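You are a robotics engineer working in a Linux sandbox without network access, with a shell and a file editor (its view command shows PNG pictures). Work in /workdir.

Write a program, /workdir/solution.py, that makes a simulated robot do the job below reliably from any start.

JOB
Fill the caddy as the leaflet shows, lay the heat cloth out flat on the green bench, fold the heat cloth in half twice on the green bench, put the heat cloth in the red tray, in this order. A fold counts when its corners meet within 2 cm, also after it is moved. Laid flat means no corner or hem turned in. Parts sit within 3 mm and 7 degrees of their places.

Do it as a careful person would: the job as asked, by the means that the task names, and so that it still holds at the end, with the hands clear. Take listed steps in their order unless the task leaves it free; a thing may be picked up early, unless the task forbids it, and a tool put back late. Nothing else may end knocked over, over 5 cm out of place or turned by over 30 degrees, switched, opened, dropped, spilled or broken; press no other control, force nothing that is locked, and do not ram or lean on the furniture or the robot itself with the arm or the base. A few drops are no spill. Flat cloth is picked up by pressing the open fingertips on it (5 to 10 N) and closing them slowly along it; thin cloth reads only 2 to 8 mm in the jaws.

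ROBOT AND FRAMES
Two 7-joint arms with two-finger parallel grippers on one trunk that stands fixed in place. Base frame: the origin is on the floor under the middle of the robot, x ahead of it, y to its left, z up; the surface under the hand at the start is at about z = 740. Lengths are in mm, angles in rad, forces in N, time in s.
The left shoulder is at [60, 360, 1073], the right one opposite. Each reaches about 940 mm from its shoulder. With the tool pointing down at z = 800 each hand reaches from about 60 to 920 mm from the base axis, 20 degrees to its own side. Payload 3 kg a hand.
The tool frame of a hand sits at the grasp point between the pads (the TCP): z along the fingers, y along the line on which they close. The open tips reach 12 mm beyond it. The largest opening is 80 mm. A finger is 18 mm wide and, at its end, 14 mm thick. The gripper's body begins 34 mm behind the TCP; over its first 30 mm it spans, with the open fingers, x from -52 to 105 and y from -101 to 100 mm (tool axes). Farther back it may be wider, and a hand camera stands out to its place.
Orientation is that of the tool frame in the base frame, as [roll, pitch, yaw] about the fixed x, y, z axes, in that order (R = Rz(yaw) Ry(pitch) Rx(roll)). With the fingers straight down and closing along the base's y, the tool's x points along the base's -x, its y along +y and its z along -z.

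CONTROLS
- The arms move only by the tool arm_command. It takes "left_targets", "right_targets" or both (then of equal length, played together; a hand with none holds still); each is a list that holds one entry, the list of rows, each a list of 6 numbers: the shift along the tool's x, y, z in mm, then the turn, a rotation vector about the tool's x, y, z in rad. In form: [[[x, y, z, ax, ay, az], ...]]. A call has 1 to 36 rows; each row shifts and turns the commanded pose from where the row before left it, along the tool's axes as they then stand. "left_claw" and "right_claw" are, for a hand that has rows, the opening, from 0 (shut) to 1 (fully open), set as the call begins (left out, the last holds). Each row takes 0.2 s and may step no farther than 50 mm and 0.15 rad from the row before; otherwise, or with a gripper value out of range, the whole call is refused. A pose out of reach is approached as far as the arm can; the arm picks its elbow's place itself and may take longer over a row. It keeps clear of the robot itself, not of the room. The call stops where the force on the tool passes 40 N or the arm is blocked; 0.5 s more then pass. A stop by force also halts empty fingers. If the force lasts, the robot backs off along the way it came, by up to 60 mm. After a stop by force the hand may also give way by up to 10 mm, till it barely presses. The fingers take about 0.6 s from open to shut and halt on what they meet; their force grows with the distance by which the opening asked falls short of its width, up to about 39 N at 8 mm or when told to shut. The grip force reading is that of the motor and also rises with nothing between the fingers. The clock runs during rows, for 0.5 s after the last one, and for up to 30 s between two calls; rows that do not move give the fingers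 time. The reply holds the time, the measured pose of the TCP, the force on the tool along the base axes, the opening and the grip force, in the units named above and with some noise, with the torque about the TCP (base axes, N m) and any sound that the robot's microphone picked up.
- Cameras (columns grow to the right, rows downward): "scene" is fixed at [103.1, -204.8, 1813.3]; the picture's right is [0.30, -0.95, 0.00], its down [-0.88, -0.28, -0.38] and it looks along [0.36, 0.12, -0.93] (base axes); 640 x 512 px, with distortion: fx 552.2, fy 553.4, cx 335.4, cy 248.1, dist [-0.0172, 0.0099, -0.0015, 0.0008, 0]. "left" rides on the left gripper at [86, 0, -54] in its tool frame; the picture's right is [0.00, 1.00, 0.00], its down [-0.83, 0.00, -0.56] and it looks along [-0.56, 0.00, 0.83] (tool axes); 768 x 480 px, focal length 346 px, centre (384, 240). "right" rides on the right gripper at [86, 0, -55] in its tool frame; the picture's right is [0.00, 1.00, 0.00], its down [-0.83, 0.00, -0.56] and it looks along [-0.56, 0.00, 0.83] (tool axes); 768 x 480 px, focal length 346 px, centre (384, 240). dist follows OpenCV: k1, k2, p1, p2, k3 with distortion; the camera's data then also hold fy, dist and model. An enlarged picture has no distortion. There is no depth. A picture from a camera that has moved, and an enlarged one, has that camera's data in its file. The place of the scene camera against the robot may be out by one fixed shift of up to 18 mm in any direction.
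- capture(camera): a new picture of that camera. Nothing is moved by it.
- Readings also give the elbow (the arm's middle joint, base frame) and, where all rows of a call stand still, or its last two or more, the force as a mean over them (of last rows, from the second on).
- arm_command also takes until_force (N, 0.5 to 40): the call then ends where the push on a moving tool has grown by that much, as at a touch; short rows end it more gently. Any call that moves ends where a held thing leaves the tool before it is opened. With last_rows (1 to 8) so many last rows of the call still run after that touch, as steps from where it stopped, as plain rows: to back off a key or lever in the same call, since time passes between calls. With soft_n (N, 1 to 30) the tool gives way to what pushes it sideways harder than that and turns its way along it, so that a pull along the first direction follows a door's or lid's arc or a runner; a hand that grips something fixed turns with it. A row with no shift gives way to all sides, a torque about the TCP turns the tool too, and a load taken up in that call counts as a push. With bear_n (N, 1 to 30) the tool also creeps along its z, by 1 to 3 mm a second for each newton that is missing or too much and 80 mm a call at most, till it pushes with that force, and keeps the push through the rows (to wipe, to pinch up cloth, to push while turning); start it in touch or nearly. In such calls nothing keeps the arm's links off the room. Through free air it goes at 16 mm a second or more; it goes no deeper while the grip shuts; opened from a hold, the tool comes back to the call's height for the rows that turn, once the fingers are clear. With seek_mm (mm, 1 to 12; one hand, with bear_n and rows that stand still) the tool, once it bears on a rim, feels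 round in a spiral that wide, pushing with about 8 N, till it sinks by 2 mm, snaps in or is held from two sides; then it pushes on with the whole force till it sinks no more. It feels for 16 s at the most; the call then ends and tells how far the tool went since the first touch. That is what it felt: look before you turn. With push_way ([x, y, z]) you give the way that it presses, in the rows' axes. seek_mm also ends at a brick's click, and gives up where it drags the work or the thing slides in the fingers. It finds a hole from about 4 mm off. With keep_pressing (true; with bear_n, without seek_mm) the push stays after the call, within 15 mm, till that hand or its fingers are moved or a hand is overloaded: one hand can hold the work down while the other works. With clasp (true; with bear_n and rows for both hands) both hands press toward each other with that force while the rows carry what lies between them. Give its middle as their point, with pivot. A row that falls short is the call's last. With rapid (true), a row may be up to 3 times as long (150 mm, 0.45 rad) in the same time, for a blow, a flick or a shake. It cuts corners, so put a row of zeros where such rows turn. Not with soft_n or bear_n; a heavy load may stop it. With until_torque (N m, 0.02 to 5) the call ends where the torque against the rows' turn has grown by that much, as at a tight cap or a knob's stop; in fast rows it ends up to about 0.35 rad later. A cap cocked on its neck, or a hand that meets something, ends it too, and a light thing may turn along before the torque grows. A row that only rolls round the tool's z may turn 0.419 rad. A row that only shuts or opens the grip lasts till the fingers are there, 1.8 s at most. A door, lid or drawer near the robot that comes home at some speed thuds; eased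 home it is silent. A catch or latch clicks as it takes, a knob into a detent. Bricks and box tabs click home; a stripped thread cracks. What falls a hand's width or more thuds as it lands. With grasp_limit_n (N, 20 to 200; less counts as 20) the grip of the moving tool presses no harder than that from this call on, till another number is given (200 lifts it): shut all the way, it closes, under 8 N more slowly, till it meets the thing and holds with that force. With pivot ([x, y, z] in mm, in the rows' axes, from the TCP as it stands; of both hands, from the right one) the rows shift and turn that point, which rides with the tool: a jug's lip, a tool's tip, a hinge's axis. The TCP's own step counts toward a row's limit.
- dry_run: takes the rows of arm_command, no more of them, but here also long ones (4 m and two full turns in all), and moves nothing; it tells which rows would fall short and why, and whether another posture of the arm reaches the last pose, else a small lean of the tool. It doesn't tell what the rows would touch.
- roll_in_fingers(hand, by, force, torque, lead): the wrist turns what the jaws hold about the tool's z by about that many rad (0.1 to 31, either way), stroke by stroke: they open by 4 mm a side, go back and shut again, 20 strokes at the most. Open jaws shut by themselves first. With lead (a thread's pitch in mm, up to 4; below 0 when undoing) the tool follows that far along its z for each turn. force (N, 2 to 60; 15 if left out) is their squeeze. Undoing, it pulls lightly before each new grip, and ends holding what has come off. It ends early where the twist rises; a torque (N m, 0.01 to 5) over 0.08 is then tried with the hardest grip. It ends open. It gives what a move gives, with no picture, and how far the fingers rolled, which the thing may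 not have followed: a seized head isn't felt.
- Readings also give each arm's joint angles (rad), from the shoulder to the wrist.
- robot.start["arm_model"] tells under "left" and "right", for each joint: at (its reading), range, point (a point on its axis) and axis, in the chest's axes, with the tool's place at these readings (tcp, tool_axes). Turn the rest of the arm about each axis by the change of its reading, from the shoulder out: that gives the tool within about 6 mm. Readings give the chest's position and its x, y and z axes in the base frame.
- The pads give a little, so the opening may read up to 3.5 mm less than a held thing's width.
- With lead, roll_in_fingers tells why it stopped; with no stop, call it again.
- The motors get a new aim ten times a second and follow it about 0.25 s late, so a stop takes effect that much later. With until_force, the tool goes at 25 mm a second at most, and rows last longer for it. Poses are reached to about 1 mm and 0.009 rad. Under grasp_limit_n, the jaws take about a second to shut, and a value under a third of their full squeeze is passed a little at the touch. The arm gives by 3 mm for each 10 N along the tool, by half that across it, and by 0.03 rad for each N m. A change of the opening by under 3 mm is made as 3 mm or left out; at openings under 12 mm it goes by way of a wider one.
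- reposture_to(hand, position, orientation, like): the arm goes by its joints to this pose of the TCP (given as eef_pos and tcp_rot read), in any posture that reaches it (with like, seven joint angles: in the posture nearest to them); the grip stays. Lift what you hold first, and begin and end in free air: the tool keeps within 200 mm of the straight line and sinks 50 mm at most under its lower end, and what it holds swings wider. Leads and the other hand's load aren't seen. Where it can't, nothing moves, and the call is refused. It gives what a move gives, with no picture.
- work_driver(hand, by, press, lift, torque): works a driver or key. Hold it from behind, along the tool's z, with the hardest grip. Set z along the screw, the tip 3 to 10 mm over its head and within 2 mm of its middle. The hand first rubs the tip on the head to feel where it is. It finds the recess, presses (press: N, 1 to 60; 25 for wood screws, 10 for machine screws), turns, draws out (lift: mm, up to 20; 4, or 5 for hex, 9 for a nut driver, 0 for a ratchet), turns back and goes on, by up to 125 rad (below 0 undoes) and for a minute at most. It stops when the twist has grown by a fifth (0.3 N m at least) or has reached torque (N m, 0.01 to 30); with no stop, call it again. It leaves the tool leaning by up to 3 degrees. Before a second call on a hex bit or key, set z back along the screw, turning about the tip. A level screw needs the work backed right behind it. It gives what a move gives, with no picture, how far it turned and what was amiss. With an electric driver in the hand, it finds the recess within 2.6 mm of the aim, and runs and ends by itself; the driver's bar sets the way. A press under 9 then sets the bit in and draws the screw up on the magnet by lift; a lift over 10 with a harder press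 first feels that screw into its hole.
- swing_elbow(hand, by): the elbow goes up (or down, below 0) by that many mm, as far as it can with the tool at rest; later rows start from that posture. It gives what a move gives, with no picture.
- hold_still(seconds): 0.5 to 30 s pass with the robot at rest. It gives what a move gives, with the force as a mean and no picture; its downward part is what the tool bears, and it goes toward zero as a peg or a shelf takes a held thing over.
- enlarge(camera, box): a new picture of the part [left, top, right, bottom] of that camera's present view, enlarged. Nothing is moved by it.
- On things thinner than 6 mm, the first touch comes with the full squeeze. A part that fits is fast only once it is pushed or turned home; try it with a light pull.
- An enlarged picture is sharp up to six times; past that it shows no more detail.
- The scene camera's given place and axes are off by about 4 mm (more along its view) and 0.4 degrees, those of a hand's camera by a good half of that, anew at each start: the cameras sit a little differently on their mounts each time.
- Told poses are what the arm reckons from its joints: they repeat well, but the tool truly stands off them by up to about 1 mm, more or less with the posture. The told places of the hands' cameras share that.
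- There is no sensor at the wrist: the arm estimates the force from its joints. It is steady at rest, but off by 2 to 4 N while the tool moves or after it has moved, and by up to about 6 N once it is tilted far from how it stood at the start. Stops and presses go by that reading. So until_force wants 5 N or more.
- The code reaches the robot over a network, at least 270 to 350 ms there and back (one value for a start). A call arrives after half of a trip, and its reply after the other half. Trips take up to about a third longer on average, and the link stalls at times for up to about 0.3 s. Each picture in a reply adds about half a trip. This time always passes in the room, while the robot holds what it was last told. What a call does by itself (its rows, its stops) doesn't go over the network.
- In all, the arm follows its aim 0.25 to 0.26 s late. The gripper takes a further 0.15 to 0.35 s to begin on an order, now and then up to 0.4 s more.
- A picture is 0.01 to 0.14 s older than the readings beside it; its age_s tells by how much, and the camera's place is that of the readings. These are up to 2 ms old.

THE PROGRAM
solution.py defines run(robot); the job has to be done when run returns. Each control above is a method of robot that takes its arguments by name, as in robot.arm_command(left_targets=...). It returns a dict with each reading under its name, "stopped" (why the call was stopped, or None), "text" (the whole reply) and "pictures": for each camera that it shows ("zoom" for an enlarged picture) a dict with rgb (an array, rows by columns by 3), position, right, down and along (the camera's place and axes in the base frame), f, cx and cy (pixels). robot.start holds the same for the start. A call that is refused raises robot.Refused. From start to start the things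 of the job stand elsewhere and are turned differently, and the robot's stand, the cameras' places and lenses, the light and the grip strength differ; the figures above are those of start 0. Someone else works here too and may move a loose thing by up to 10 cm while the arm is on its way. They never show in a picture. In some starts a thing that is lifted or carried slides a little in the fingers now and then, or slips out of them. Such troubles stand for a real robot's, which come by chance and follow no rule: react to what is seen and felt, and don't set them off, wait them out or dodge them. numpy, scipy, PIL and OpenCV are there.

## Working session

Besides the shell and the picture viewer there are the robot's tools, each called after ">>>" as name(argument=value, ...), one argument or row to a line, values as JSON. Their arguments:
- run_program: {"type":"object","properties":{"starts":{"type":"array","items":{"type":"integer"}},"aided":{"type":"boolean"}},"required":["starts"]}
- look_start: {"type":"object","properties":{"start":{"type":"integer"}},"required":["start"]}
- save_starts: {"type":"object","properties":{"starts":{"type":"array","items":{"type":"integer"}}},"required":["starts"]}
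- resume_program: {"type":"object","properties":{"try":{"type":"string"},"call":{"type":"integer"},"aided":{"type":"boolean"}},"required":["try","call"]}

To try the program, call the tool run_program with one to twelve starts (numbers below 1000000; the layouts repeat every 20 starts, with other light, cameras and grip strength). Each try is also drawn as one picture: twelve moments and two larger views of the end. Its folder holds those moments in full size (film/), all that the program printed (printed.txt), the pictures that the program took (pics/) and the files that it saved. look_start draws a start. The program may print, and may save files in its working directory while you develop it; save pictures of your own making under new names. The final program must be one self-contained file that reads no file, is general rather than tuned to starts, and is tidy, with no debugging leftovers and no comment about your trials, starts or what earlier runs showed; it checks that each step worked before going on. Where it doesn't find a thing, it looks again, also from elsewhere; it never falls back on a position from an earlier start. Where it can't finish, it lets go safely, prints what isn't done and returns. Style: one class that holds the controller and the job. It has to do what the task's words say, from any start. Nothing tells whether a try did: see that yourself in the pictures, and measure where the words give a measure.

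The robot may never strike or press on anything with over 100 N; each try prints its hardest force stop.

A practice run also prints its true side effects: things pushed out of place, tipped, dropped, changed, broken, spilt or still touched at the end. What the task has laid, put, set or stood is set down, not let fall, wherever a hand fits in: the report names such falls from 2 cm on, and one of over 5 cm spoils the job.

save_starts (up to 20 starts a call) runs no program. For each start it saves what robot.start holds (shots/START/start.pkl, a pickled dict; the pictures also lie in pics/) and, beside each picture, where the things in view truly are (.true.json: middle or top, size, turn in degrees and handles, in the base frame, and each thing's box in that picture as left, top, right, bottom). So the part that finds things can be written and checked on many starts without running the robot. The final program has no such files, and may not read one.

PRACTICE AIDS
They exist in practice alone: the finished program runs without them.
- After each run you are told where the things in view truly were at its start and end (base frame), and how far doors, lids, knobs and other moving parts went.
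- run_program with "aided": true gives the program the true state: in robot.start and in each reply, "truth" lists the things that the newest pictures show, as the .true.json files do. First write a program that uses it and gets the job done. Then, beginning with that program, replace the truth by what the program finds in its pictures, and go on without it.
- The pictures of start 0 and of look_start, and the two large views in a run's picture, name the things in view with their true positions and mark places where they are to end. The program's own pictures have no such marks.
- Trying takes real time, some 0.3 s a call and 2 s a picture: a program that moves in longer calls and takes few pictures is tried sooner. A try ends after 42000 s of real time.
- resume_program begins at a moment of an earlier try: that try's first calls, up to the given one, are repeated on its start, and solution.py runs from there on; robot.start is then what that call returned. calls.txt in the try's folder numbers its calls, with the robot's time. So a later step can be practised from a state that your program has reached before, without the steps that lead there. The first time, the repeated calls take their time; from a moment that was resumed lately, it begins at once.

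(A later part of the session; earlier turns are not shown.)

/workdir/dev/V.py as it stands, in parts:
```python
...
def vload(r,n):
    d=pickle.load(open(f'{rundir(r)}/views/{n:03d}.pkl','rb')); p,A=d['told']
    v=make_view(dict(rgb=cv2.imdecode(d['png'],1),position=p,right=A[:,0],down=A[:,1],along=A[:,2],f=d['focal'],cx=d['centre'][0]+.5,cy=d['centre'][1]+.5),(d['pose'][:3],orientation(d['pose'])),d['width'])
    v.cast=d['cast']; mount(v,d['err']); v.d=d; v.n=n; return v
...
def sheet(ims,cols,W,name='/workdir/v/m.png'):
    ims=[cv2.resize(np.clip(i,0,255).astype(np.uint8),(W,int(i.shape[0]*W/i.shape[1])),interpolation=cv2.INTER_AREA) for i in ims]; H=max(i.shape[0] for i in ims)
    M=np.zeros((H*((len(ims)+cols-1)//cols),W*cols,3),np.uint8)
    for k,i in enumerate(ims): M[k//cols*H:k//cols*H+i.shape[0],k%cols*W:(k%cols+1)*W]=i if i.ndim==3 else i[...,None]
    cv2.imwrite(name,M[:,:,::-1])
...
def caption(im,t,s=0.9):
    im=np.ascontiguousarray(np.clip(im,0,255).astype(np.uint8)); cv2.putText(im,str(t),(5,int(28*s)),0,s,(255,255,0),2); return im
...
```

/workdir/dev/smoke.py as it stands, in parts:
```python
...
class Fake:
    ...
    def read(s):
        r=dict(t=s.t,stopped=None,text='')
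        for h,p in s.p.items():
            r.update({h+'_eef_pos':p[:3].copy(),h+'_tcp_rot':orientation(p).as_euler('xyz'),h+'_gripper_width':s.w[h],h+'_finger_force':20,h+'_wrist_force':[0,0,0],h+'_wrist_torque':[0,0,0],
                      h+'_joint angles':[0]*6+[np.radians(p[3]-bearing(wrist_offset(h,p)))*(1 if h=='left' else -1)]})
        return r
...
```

View /workdir/v/m.png

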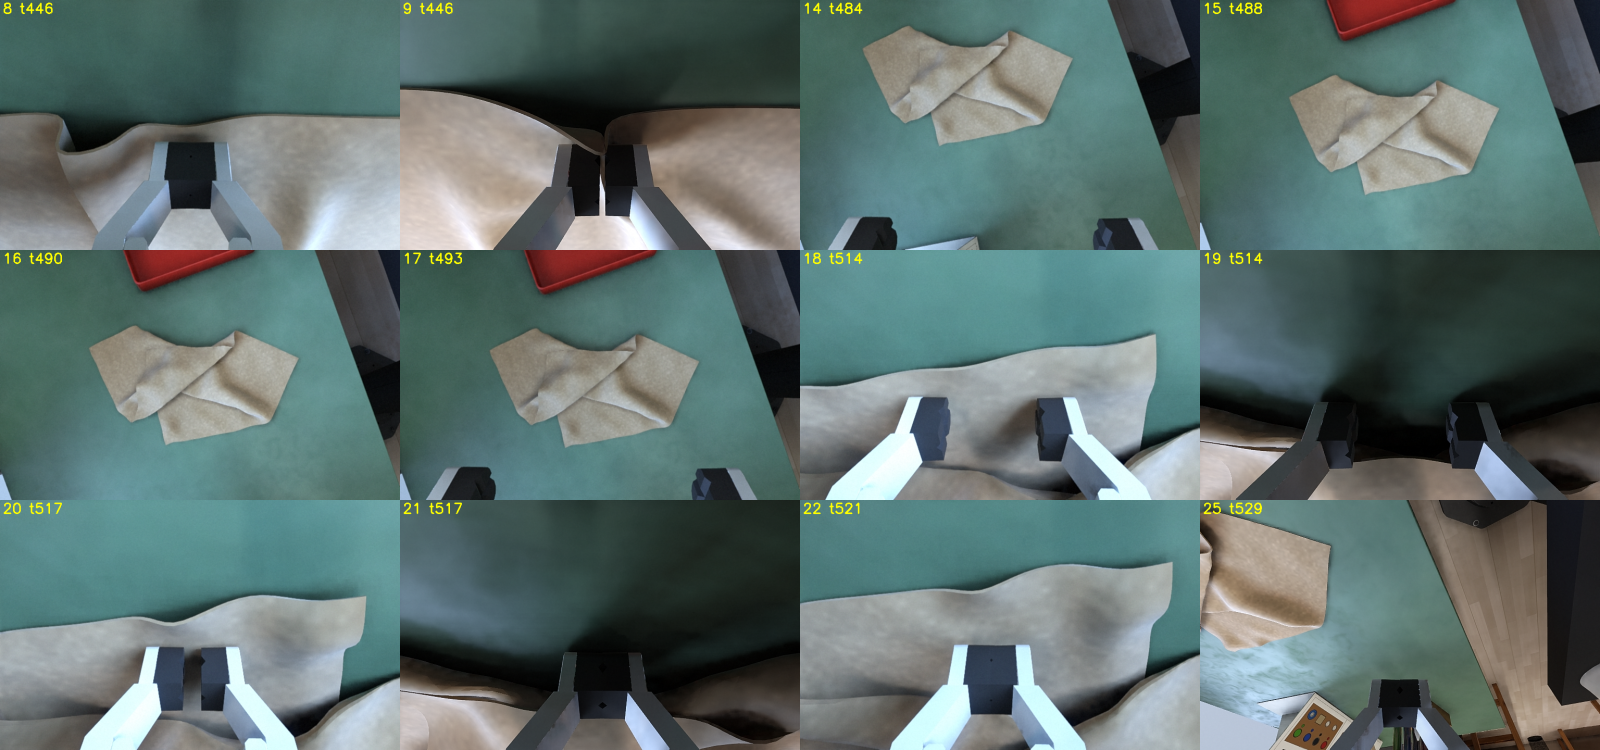

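```bash
cd /workdir && cat > dev/Z.py <<'EOF'
exec(open('/workdir/dev/V.py').read().split("if __name__")[0])
ims=[]
for a in sys.argv[1:]:
    r,ns=a.split(':')
    for n in ns.split(','):
        v=vload(r,int(n)); im=v.rgb[170:440,204:564]; im=np.clip((im/np.percentile(im,97))**0.7*255,0,255); ims.append(caption(im,f"{r[:3]}.{n} {v.d['hand'][0]} w{v.d['width']} z{v.d['pose'][2]-752:.1f}",0.55))
sheet(ims,int(os.environ.get('C',4)),int(os.environ.get('W',450)))
EOF
python dev/Z.py 049_start116:6,7,8,9 048_start116:6,7,8,9 047_start116:3,4,15,16; grep -n "" runs/049_start116/calls.txt | sed -n '186,215p' | tr '\n' ';'
```

```text
186:186 408.4 s enlarge;187:187 410.0 s hold_still;188:188 410.4 s capture;189:189 411.0 s capture;190:190 413.2 s arm_command;191:191 413.6 s enlarge;192:192 415.9 s arm_command;193:193 416.3 s enlarge;194:194 418.6 s arm_command;195:195 419.0 s enlarge;196:196 425.8 s arm_command;197:197 426.2 s dry_run;198:198 430.9 s arm_command;199:199 433.4 s arm_command;200:200 436.1 s arm_command;201:201 437.6 s arm_command;202:202 438.0 s enlarge;203:203 438.6 s enlarge;204:204 439.1 s capture;205:205 441.2 s arm_command;206:206 441.6 s enlarge;207:207 442.5 s enlarge;208:208 443.3 s capture;209:209 445.5 s arm_command;210:210 445.9 s enlarge;211:211 446.5 s enlarge;212:212 447.1 s dry_run;213:213 449.8 s arm_command;214:214 453.1 s arm_command;215:215 453.5 s capture;
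```

View /workdir/v/m.png

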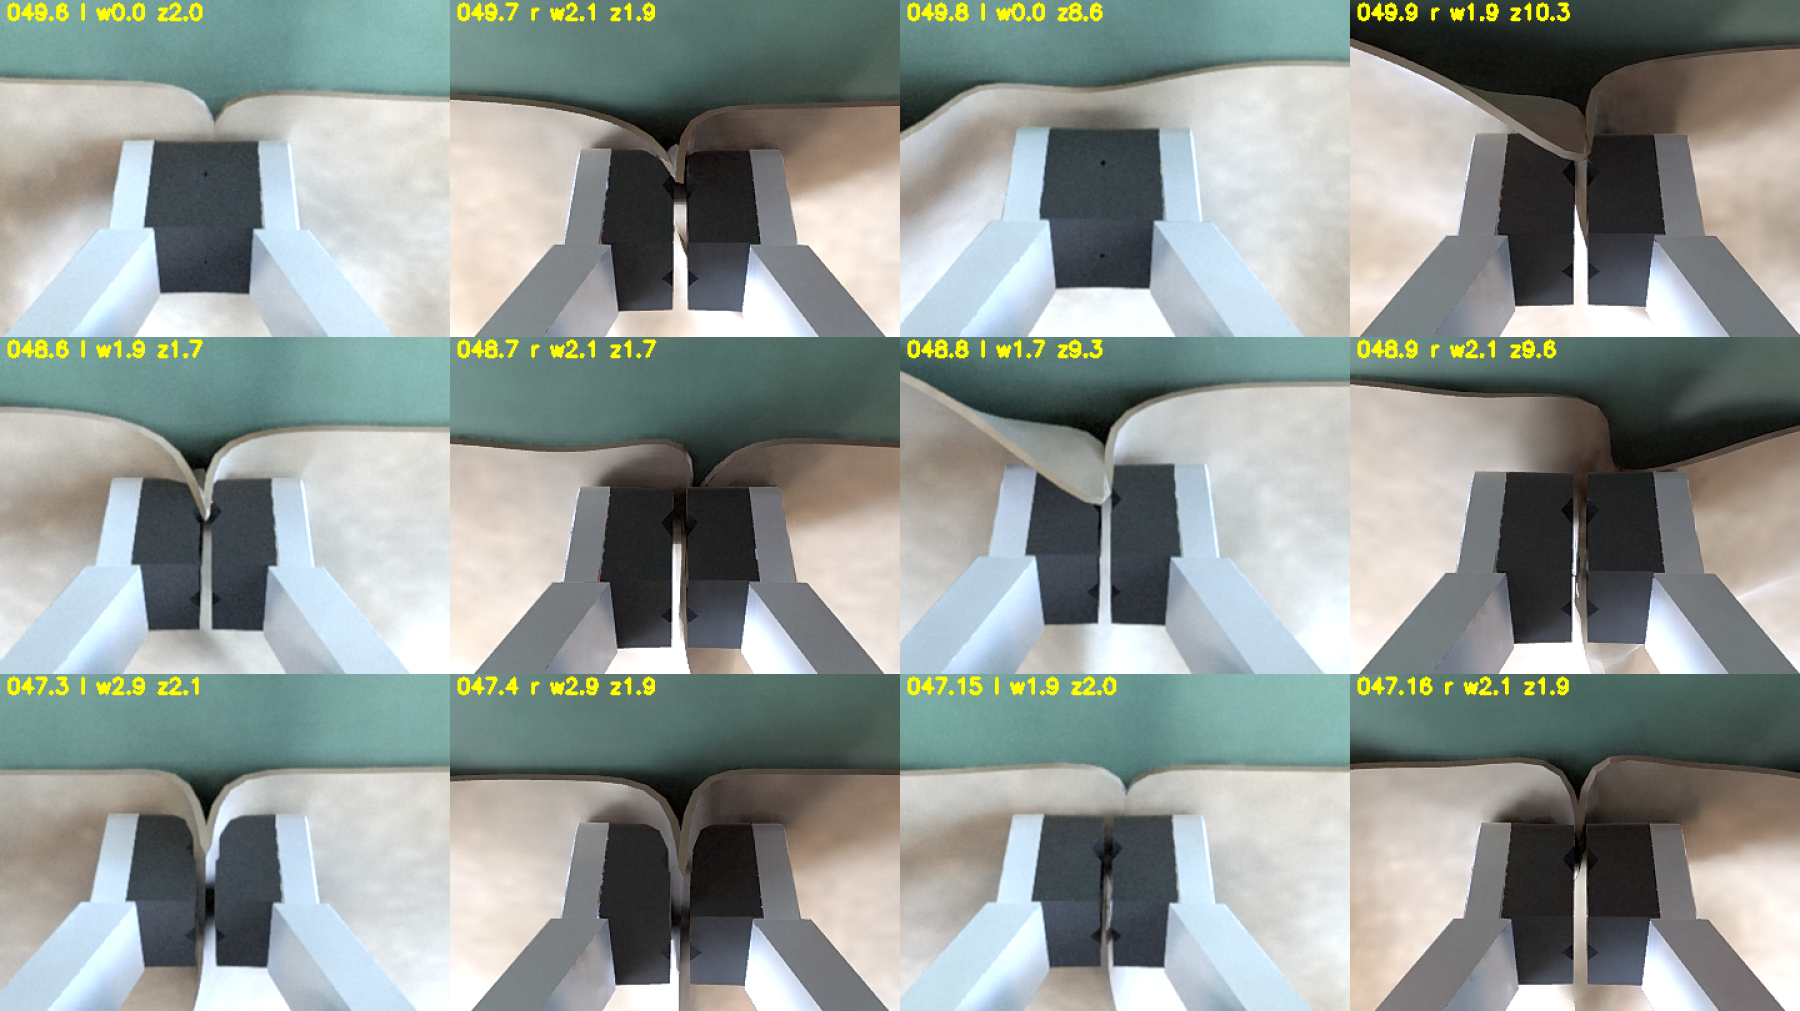

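```bash
cd /workdir && ls && wc -l src/*.py dev/*.py
```

```text
__pycache__
build.sh
data
dev
pics
runs
shots
solution.py
src
start0
v
   501 src/10_vision.py
   160 src/20_hand.py
   136 src/30_cloth_vision.py
   188 src/35_cloth_plans.py
   161 src/40_control.py
   297 src/50_caddy.py
   250 src/60_cloth.py
   130 src/70_fold.py
    13 dev/S.py
    23 dev/V.py
     7 dev/Z.py
    19 dev/data.py
     8 dev/ed.py
    86 dev/hooks.py
    23 dev/lay.py
   109 dev/lib.py
    18 dev/mont.py
     8 dev/plotlay.py
    14 dev/pstat.py
     4 dev/run_all.py
    12 dev/run_caddy.py
    20 dev/run_drop.py
    17 dev/run_hang.py
     4 dev/run_look.py
    66 dev/run_mid.py
     1 dev/run_resume.py
    71 dev/run_rev.py
    17 dev/run_rub.py
     8 dev/run_spread.py
    16 dev/run_sweep.py
    41 dev/run_sym.py
    33 dev/smoke.py
     7 dev/steps.py
     9 dev/tflaw.py
    19 dev/tlay.py
    18 dev/tlying.py
    20 dev/tparts.py
    25 dev/tplan.py
     8 dev/truth.py
    31 dev/tslip.py
    33 dev/tsurvey.py
    17 dev/tv.py
     2 dev/two.py
  2650 total
```

```bash
cd /workdir && cat src/40_control.py src/70_fold.py
```

```text
class Unfinished(Exception):
    """A step of the job could not be done."""


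class Job:
    """The controller of both arms, and the job that it does with them."""

    def __init__(self, robot):
        self.robot = robot
        self.readings = robot.hold_still(seconds=0.5)
        self.cameras = {hand: self.camera_on(hand) for hand in SHOULDERS}
        self.bench = self.leaflet = self.tray = self.caddy = self.covered = None
        self.loose = []    # parts that stand on the bench
        self.seated = []   # parts that stand in the caddy

    # ------------------------------------------------------------ moving

    def pose(self, hand):
        """The tool's pose, with its yaw counted on through the turns that the wrist has made."""
        turn = Rotation.from_euler('xyz', self.readings[hand + '_tcp_rot']) * DOWN.inv()
        pose = np.r_[self.readings[hand + '_eef_pos'], turn.as_euler('ZYX', degrees=True)]
        twist = np.degrees(self.readings[hand + '_joint angles'][6]) * (1 if hand == 'left' else -1)
        rough = bearing(wrist_offset(hand, pose)) + twist
        pose[3] = rough + wrap(pose[3] - rough)
        return pose

    def width(self, hand):
        return self.readings[hand + '_gripper_width']

    def force(self, hand):
        return np.array(self.readings[hand + '_wrist_force'])

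    def steps(self, paths, step):
        """The hands' common way through their paths, as poses by row and hand. All end together."""
        ways = [np.vstack([self.pose(hand), path]) for hand, path in paths.items()]
        corners = np.stack([np.pad(way, ((max(map(len, ways)) - len(way), 0), (0, 0)), 'edge') for way in ways], 1)
        poses = [corners[0]]
        for start, end in zip(corners, corners[1:]):
            turn = (orientation(start).inv() * orientation(start + (end - start) / 100)).magnitude() * 100
            count = max(norm(end[:, :3] - start[:, :3]).max() / step, turn.max() / 0.14, 0.5)
            poses.extend(np.linspace(start, end, int(np.ceil(count)) + 1)[1:])
        return np.array(poses)

    def move(self, paths, step=48.0, opening=None, rest=0, **options):
        """Lead each hand through its pose or list of poses. False if stopped or left short."""
        poses = self.steps(paths, step)
        poses = np.concatenate([poses] + [poses[-1:]] * rest)
        for first in range(0, len(poses) - 1, 36):
            command = dict(options)
            for index, hand in enumerate(paths):
                command[hand + '_targets'] = [rows_between(poses[first:first + 37, index])]
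                if opening is not None:
                    command[hand + '_claw'] = (opening[hand] if isinstance(opening, dict) else opening) / 80
            self.readings = self.robot.arm_command(**command)
            goals = poses[first:first + 37][-1]
            missed = max(norm(self.pose(hand)[:3] - goal[:3]) for hand, goal in zip(paths, goals))
            if self.readings['stopped'] or missed > 12:
                return False
        return True

    def grip(self, hands, opening, rows=1, **options):
        """Set the opening of hands that stand still, or with None keep it."""
        for hand in hands:
            options[hand + '_targets'] = [[[0.0] * 6] * rows]
            if opening is not None:
                options[hand + '_claw'] = opening / 80
        self.readings = self.robot.arm_command(**options)

    def can_follow(self, paths):
        """Whether the arms can go along these paths from where they are."""
        poses = self.steps(paths, 48.0)
        poses = poses[np.unique(np.linspace(0, len(poses) - 1, 37).astype(int))]
        rows = {hand + '_targets': [rows_between(poses[:, index])] for index, hand in enumerate(paths)}
        try:
            return 'every row is in reach' in self.robot.dry_run(**rows)['text']
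        except self.robot.Refused:
            return False

    def way(self, hand, start, goal, height):
        """Poses that lead up to a height at least, across within reach, and down to a goal."""
        def slow_climb(pose, top):  # among the things on the bench the rows are short
            return [raised(pose, level) for level in np.arange(pose[2] + 22, min(top - 10, 930), 22)]

        ends = raised([start, goal], 0)
        ends[:, 2] = np.maximum([start[2], goal[2]], height)
        count = 2 + int(max(norm(ends[1, :3] - ends[0, :3]) / 44, np.abs(ends[1, 3:] - ends[0, 3:]).sum() / 7.8))
        level = within_reach(hand, np.linspace(*ends, count))
        if self.leaflet is not None and height < LEAFLET_TOP + 40:
            if clearance(level, 60, leaflet_points(self.leaflet)).min() < 15:
                return self.way(hand, start, goal, height + 30)
        return np.vstack(slow_climb(start, ends[0, 2]) + [level] + slow_climb(goal, ends[1, 2])[::-1] + [goal])

    def travel(self, hand, goal, height, opening=None):
        """Go to a pose over the top of things, and come to rest there."""
        return self.move({hand: self.way(hand, self.pose(hand), goal, height)}, opening=opening, rest=1)

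    def reach(self, hand, goal, height, opening=None):
        """Travel with an empty hand; where the arm jams, give it its usual posture and try again."""
        if not self.travel(hand, goal, height, opening):
            self.reset_posture(hand)
            if not self.travel(hand, goal, height, opening):
                raise Unfinished(f'the {hand} hand cannot get to {np.round(goal[:3])}')

    def reset_posture(self, hand):
        self.move({hand: within_reach(hand, raised([self.pose(hand)], max(self.pose(hand)[2], 1090)))})
        home = tool_pose(SHOULDERS[hand] + (400, 0, 0), 1120)
        with suppress(self.robot.Refused):
            self.readings = self.robot.reposture_to(
                hand=hand, position=home[:3].tolist(), orientation=orientation(home).as_euler('xyz').tolist(),
                like=[0.1, 0.0, 0.1, 2.2, 0.0, 1.0, 0.2])

    # ------------------------------------------------------------ looking

    def tool(self, hand):
        return self.pose(hand)[:3], orientation(self.pose(hand))

    def camera_on(self, hand):
        """How a hand's camera sits on its tool."""
        view = make_view(self.robot.capture(camera=hand)['pictures'][hand], self.tool(hand), self.width(hand))
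        tcp, turn = self.tool(hand)
        return Record(offset=turn.inv().apply(view.position - tcp), axes=turn.inv().as_matrix() @ view.axes,
                      focal=view.focal, centre=view.centre, size=np.array(view.rgb.shape[1::-1]),
                      error=np.zeros(6), cast=None)

    def look(self, hand, target=None, half=0.0):
        """A view of a hand's camera: all of it, or enlarged to a half width around a target."""
        camera, (tcp, turn) = self.cameras[hand], self.tool(hand)
        if target is None:
            picture = self.robot.capture(camera=hand)['pictures'][hand]
        else:
            local = (turn.inv().apply(target - tcp) - camera.offset) @ camera.axes
            size = np.minimum(camera.size * half * camera.focal / local[2] / camera.size[1], camera.size / 2)
            middle = np.clip(camera.centre + camera.focal * local[:2] / local[2], size, camera.size - size)
            frame = np.r_[middle - size, middle + size].round().astype(int).tolist()
            picture = self.robot.enlarge(camera=hand, box=frame)['pictures']['zoom']
        view = make_view(picture, (tcp, turn), self.width(hand))
        view.cast = camera.cast
        mount(view, camera.error)
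        return view

    def look_from(self, place, height, pitch=34.0, yaw=0.0, target=None, half=0.0, hand='left'):
        """A view with a hand's camera at a place; a pitch of 34 makes it look straight down."""
        self.park(OTHER[hand])
        pose = pose_with(self.cameras[hand].offset, at(place, height), tool_pose(place, 0, yaw, pitch))
        self.reach(hand, within_reach(hand, pose[None])[0], min(pose[2], 1060), opening=80)
        return self.look(hand, target, half)

    def park(self, hand):
        if norm(self.pose(hand)[:3] - PARKED[hand][:3]) > 20:
            self.reach(hand, PARKED[hand], 1000, opening=80)

    def things(self, but=None):
        """Points on each thing that rises high above the bench."""
        return ([caddy_points(self.caddy), leaflet_points(self.leaflet)]
                + [part_points(part.name, part.pose) for part in self.loose if part is not but]
                + [part_points(part.name, self.hole_pose(part.hole), HOLE_FLOOR) for part in self.seated])

    def obstacles(self, but=None):
        return np.vstack(self.things(but) + [tray_points(self.tray)])

    # ------------------------------------------------------------ folding the cloth

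    def pinch_layers(self, plan, layers):
        """Pinch through all layers. Where fewer come, open the fingers under pressure and try again."""
        waiting = dict(plan.poses)
        self.note('kinds', {hand: pinch.kind for hand, pinch in plan.pinches.items()})
        for press in (7, 10, 14):
            held = self.pinch(waiting, dict.fromkeys(waiting, 4 * layers), press)
            waiting = {hand: pose for hand, pose in waiting.items()
                       if hand not in held or self.width(hand) < 1.55 * layers}
            if not waiting:
                return True
            for hand in waiting:
                self.grip([hand], plan.pinches[hand].opening, rows=3, bear_n=5)
        self.release(list(plan.poses))
        return False

    def carried(self, stations):
        """The paths of both hands, moved as one, through stations (x, y, rise, direction)."""
        middle, angle, _ = self.line()
        paths = {}
        for hand in SHOULDERS:
            pose = self.pose(hand)
            paths[hand] = np.array([
                np.r_[placed(pose[:2] - middle, (x, y, turn - angle)), pose[2:] + (rise, turn - angle, 0, 0)]
                for x, y, rise, turn in stations])
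        return paths

    def fold(self, cloth, layers):
        """Fold the cloth in half: lift it by its middle line and lay the hanging halves down together.

        Gives the pose at which it was laid, which points at the crease; None if that failed.
        """
        plan = self.approach(fold_plans(cloth, layers, self.obstacles()))
        self.show(cloth, plan, f'FOLD {layers}')
        if plan is None or not self.pinch_layers(plan, layers):
            return None
        middle, angle, _ = self.line()
        wish = (470, -20, 30) if layers == 1 else (470, -80, angle)
        for place in resting_places(self.free_room, CLOTH / layers, np.array(wish)):
            stations = [(*middle, 196, angle)] + [(*placed((65 - run, 0), place), rise, place[2])
                                                  for run, rise in ((220, 196), (220, 171), (20, 8), (0, 4))]
            paths = self.carried(stations)
            if all(strain(hand, path).max() < 0 and clearance(path[2:], 40, self.obstacles()).min() > 8
                   for hand, path in paths.items()) and self.can_follow(paths):
                break
        else:
            self.release(list(SHOULDERS))
            return None
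        self.note('fold to', place)
        for part, step, rest in ((slice(0, 1), 22, 0), (slice(1, 3), 30, 4), (slice(3, 5), 35, 0)):
            self.move({hand: path[part] for hand, path in paths.items()}, step=step, rest=rest)
            self.note('folding', [self.width(h) for h in SHOULDERS], self.truth())
            if not all(map(self.has_cloth, SHOULDERS)):
                for hand in filter(self.has_cloth, SHOULDERS):
                    self.lay_with_one(hand)
                return None
        self.release(list(SHOULDERS), 30)
        return place

    def is_folded(self, cloth, layers):
        corners = fit_quadrangle(cloth.outline)
        sides = norm(np.roll(corners, -1, 0) - corners)
        self.note('FOLDED', layers, sides, self.truth())
        return np.sort(sides)[1] < 200 and (np.sort(sides)[2] > 300 if layers == 2 else sides.max() < 200)

    def stow(self, cloth, crease):
        """Take the folded cloth by the middle of its last crease and draw it into the tray."""
        corners = fit_quadrangle(cloth.outline)
        middles = (corners + np.roll(corners, -1, 0)) / 2
        index = (middles @ heading(crease)).argmax()
        along = unit(corners[index - 3] - corners[index])
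        pinch = Record(place=middles[index] + across(along) * 18, along=bearing(along), opening=40, roll=0.0, kind='spine')
        plan = self.approach([plan for plan in pinch_plans([pinch], self.obstacles()) if 'right' in plan.poses])
        self.show(cloth, plan, 'STOW')
        if plan is None or not self.pinch_layers(plan, 3):
            return False
        start, crease = self.pose('right'), bearing(-across(along))
        toward = bearing(self.tray[:2] - start[:2])
        angle = toward + wrap(self.tray[2] - toward, 90)
        path = [raised(start, 800), start + np.r_[heading(crease) * 30, 100, 0, 0, 0]] + [
            tool_pose(placed((72 - run, 0), (*self.tray[:2], angle)), height, start[3] + wrap(angle - crease))
            for run, height in ((130, 865), (15, 772), (0, 766))]
        for part in (path[:2], path[2:3], path[3:]):
            self.move({'right': part}, step=22)
            self.note('stowing', self.width('right'), self.truth())
            if not self.has_cloth('right'):
                return False
        self.release(['right'], 30)
        return True

    def slide_tray(self, goal):
        """Push the tray sideways to a place, by its right wall, with the open fingers."""
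        shift = turned(goal - self.tray[:2], -self.tray[2])[1]
        touch = -113 - np.sign(shift) * 11
        start, end, clear = (tool_pose(placed((0, touch + y), self.tray), BENCH + 26, self.tray[2] + 90)
                             for y in (-np.sign(shift) * 20, shift, shift - np.sign(shift) * 8))
        self.reach('right', raised(start, 830), 950, 70)
        self.move({'right': [start, end, clear]}, step=8)
        self.rise(['right'])
        self.see_tray()
        self.note('tray', self.tray, goal)

    def tidy_cloth(self):
        """Spread the cloth, fold it twice and put it in the tray. After a mishap, spread it anew."""
        self.see_tray()
        home = self.tray[:2]
        if work_square(self.free_room, self.obstacles())[1] < 32:
            self.slide_tray(placed((0, -90), self.tray))
        self.square, room = work_square(self.free_room, self.obstacles())
        self.note('square', self.square, room, self.tray)
        for _ in range(1):
            cloth = self.spread_cloth(12)
            save_state(self)
            for layers in (1, 2):
                place = self.fold(cloth, layers)
                cloth = place is not None and self.see_cloth(place[:2])
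                if not (cloth and self.is_folded(cloth, 2 * layers)):
                    if cloth: self.show(cloth, None, 'BAD')
                    break
            else:
                if self.stow(cloth, place[2]):
                    if norm(self.tray[:2] - home) > 20:
                        self.slide_tray(home)
                    cloth = self.see_cloth(self.tray[:2])
                    self.show(cloth, None, 'TRAY')
                    if self.is_folded(cloth, 4):
                        return
        raise Unfinished('the cloth is not folded and in the tray')
```

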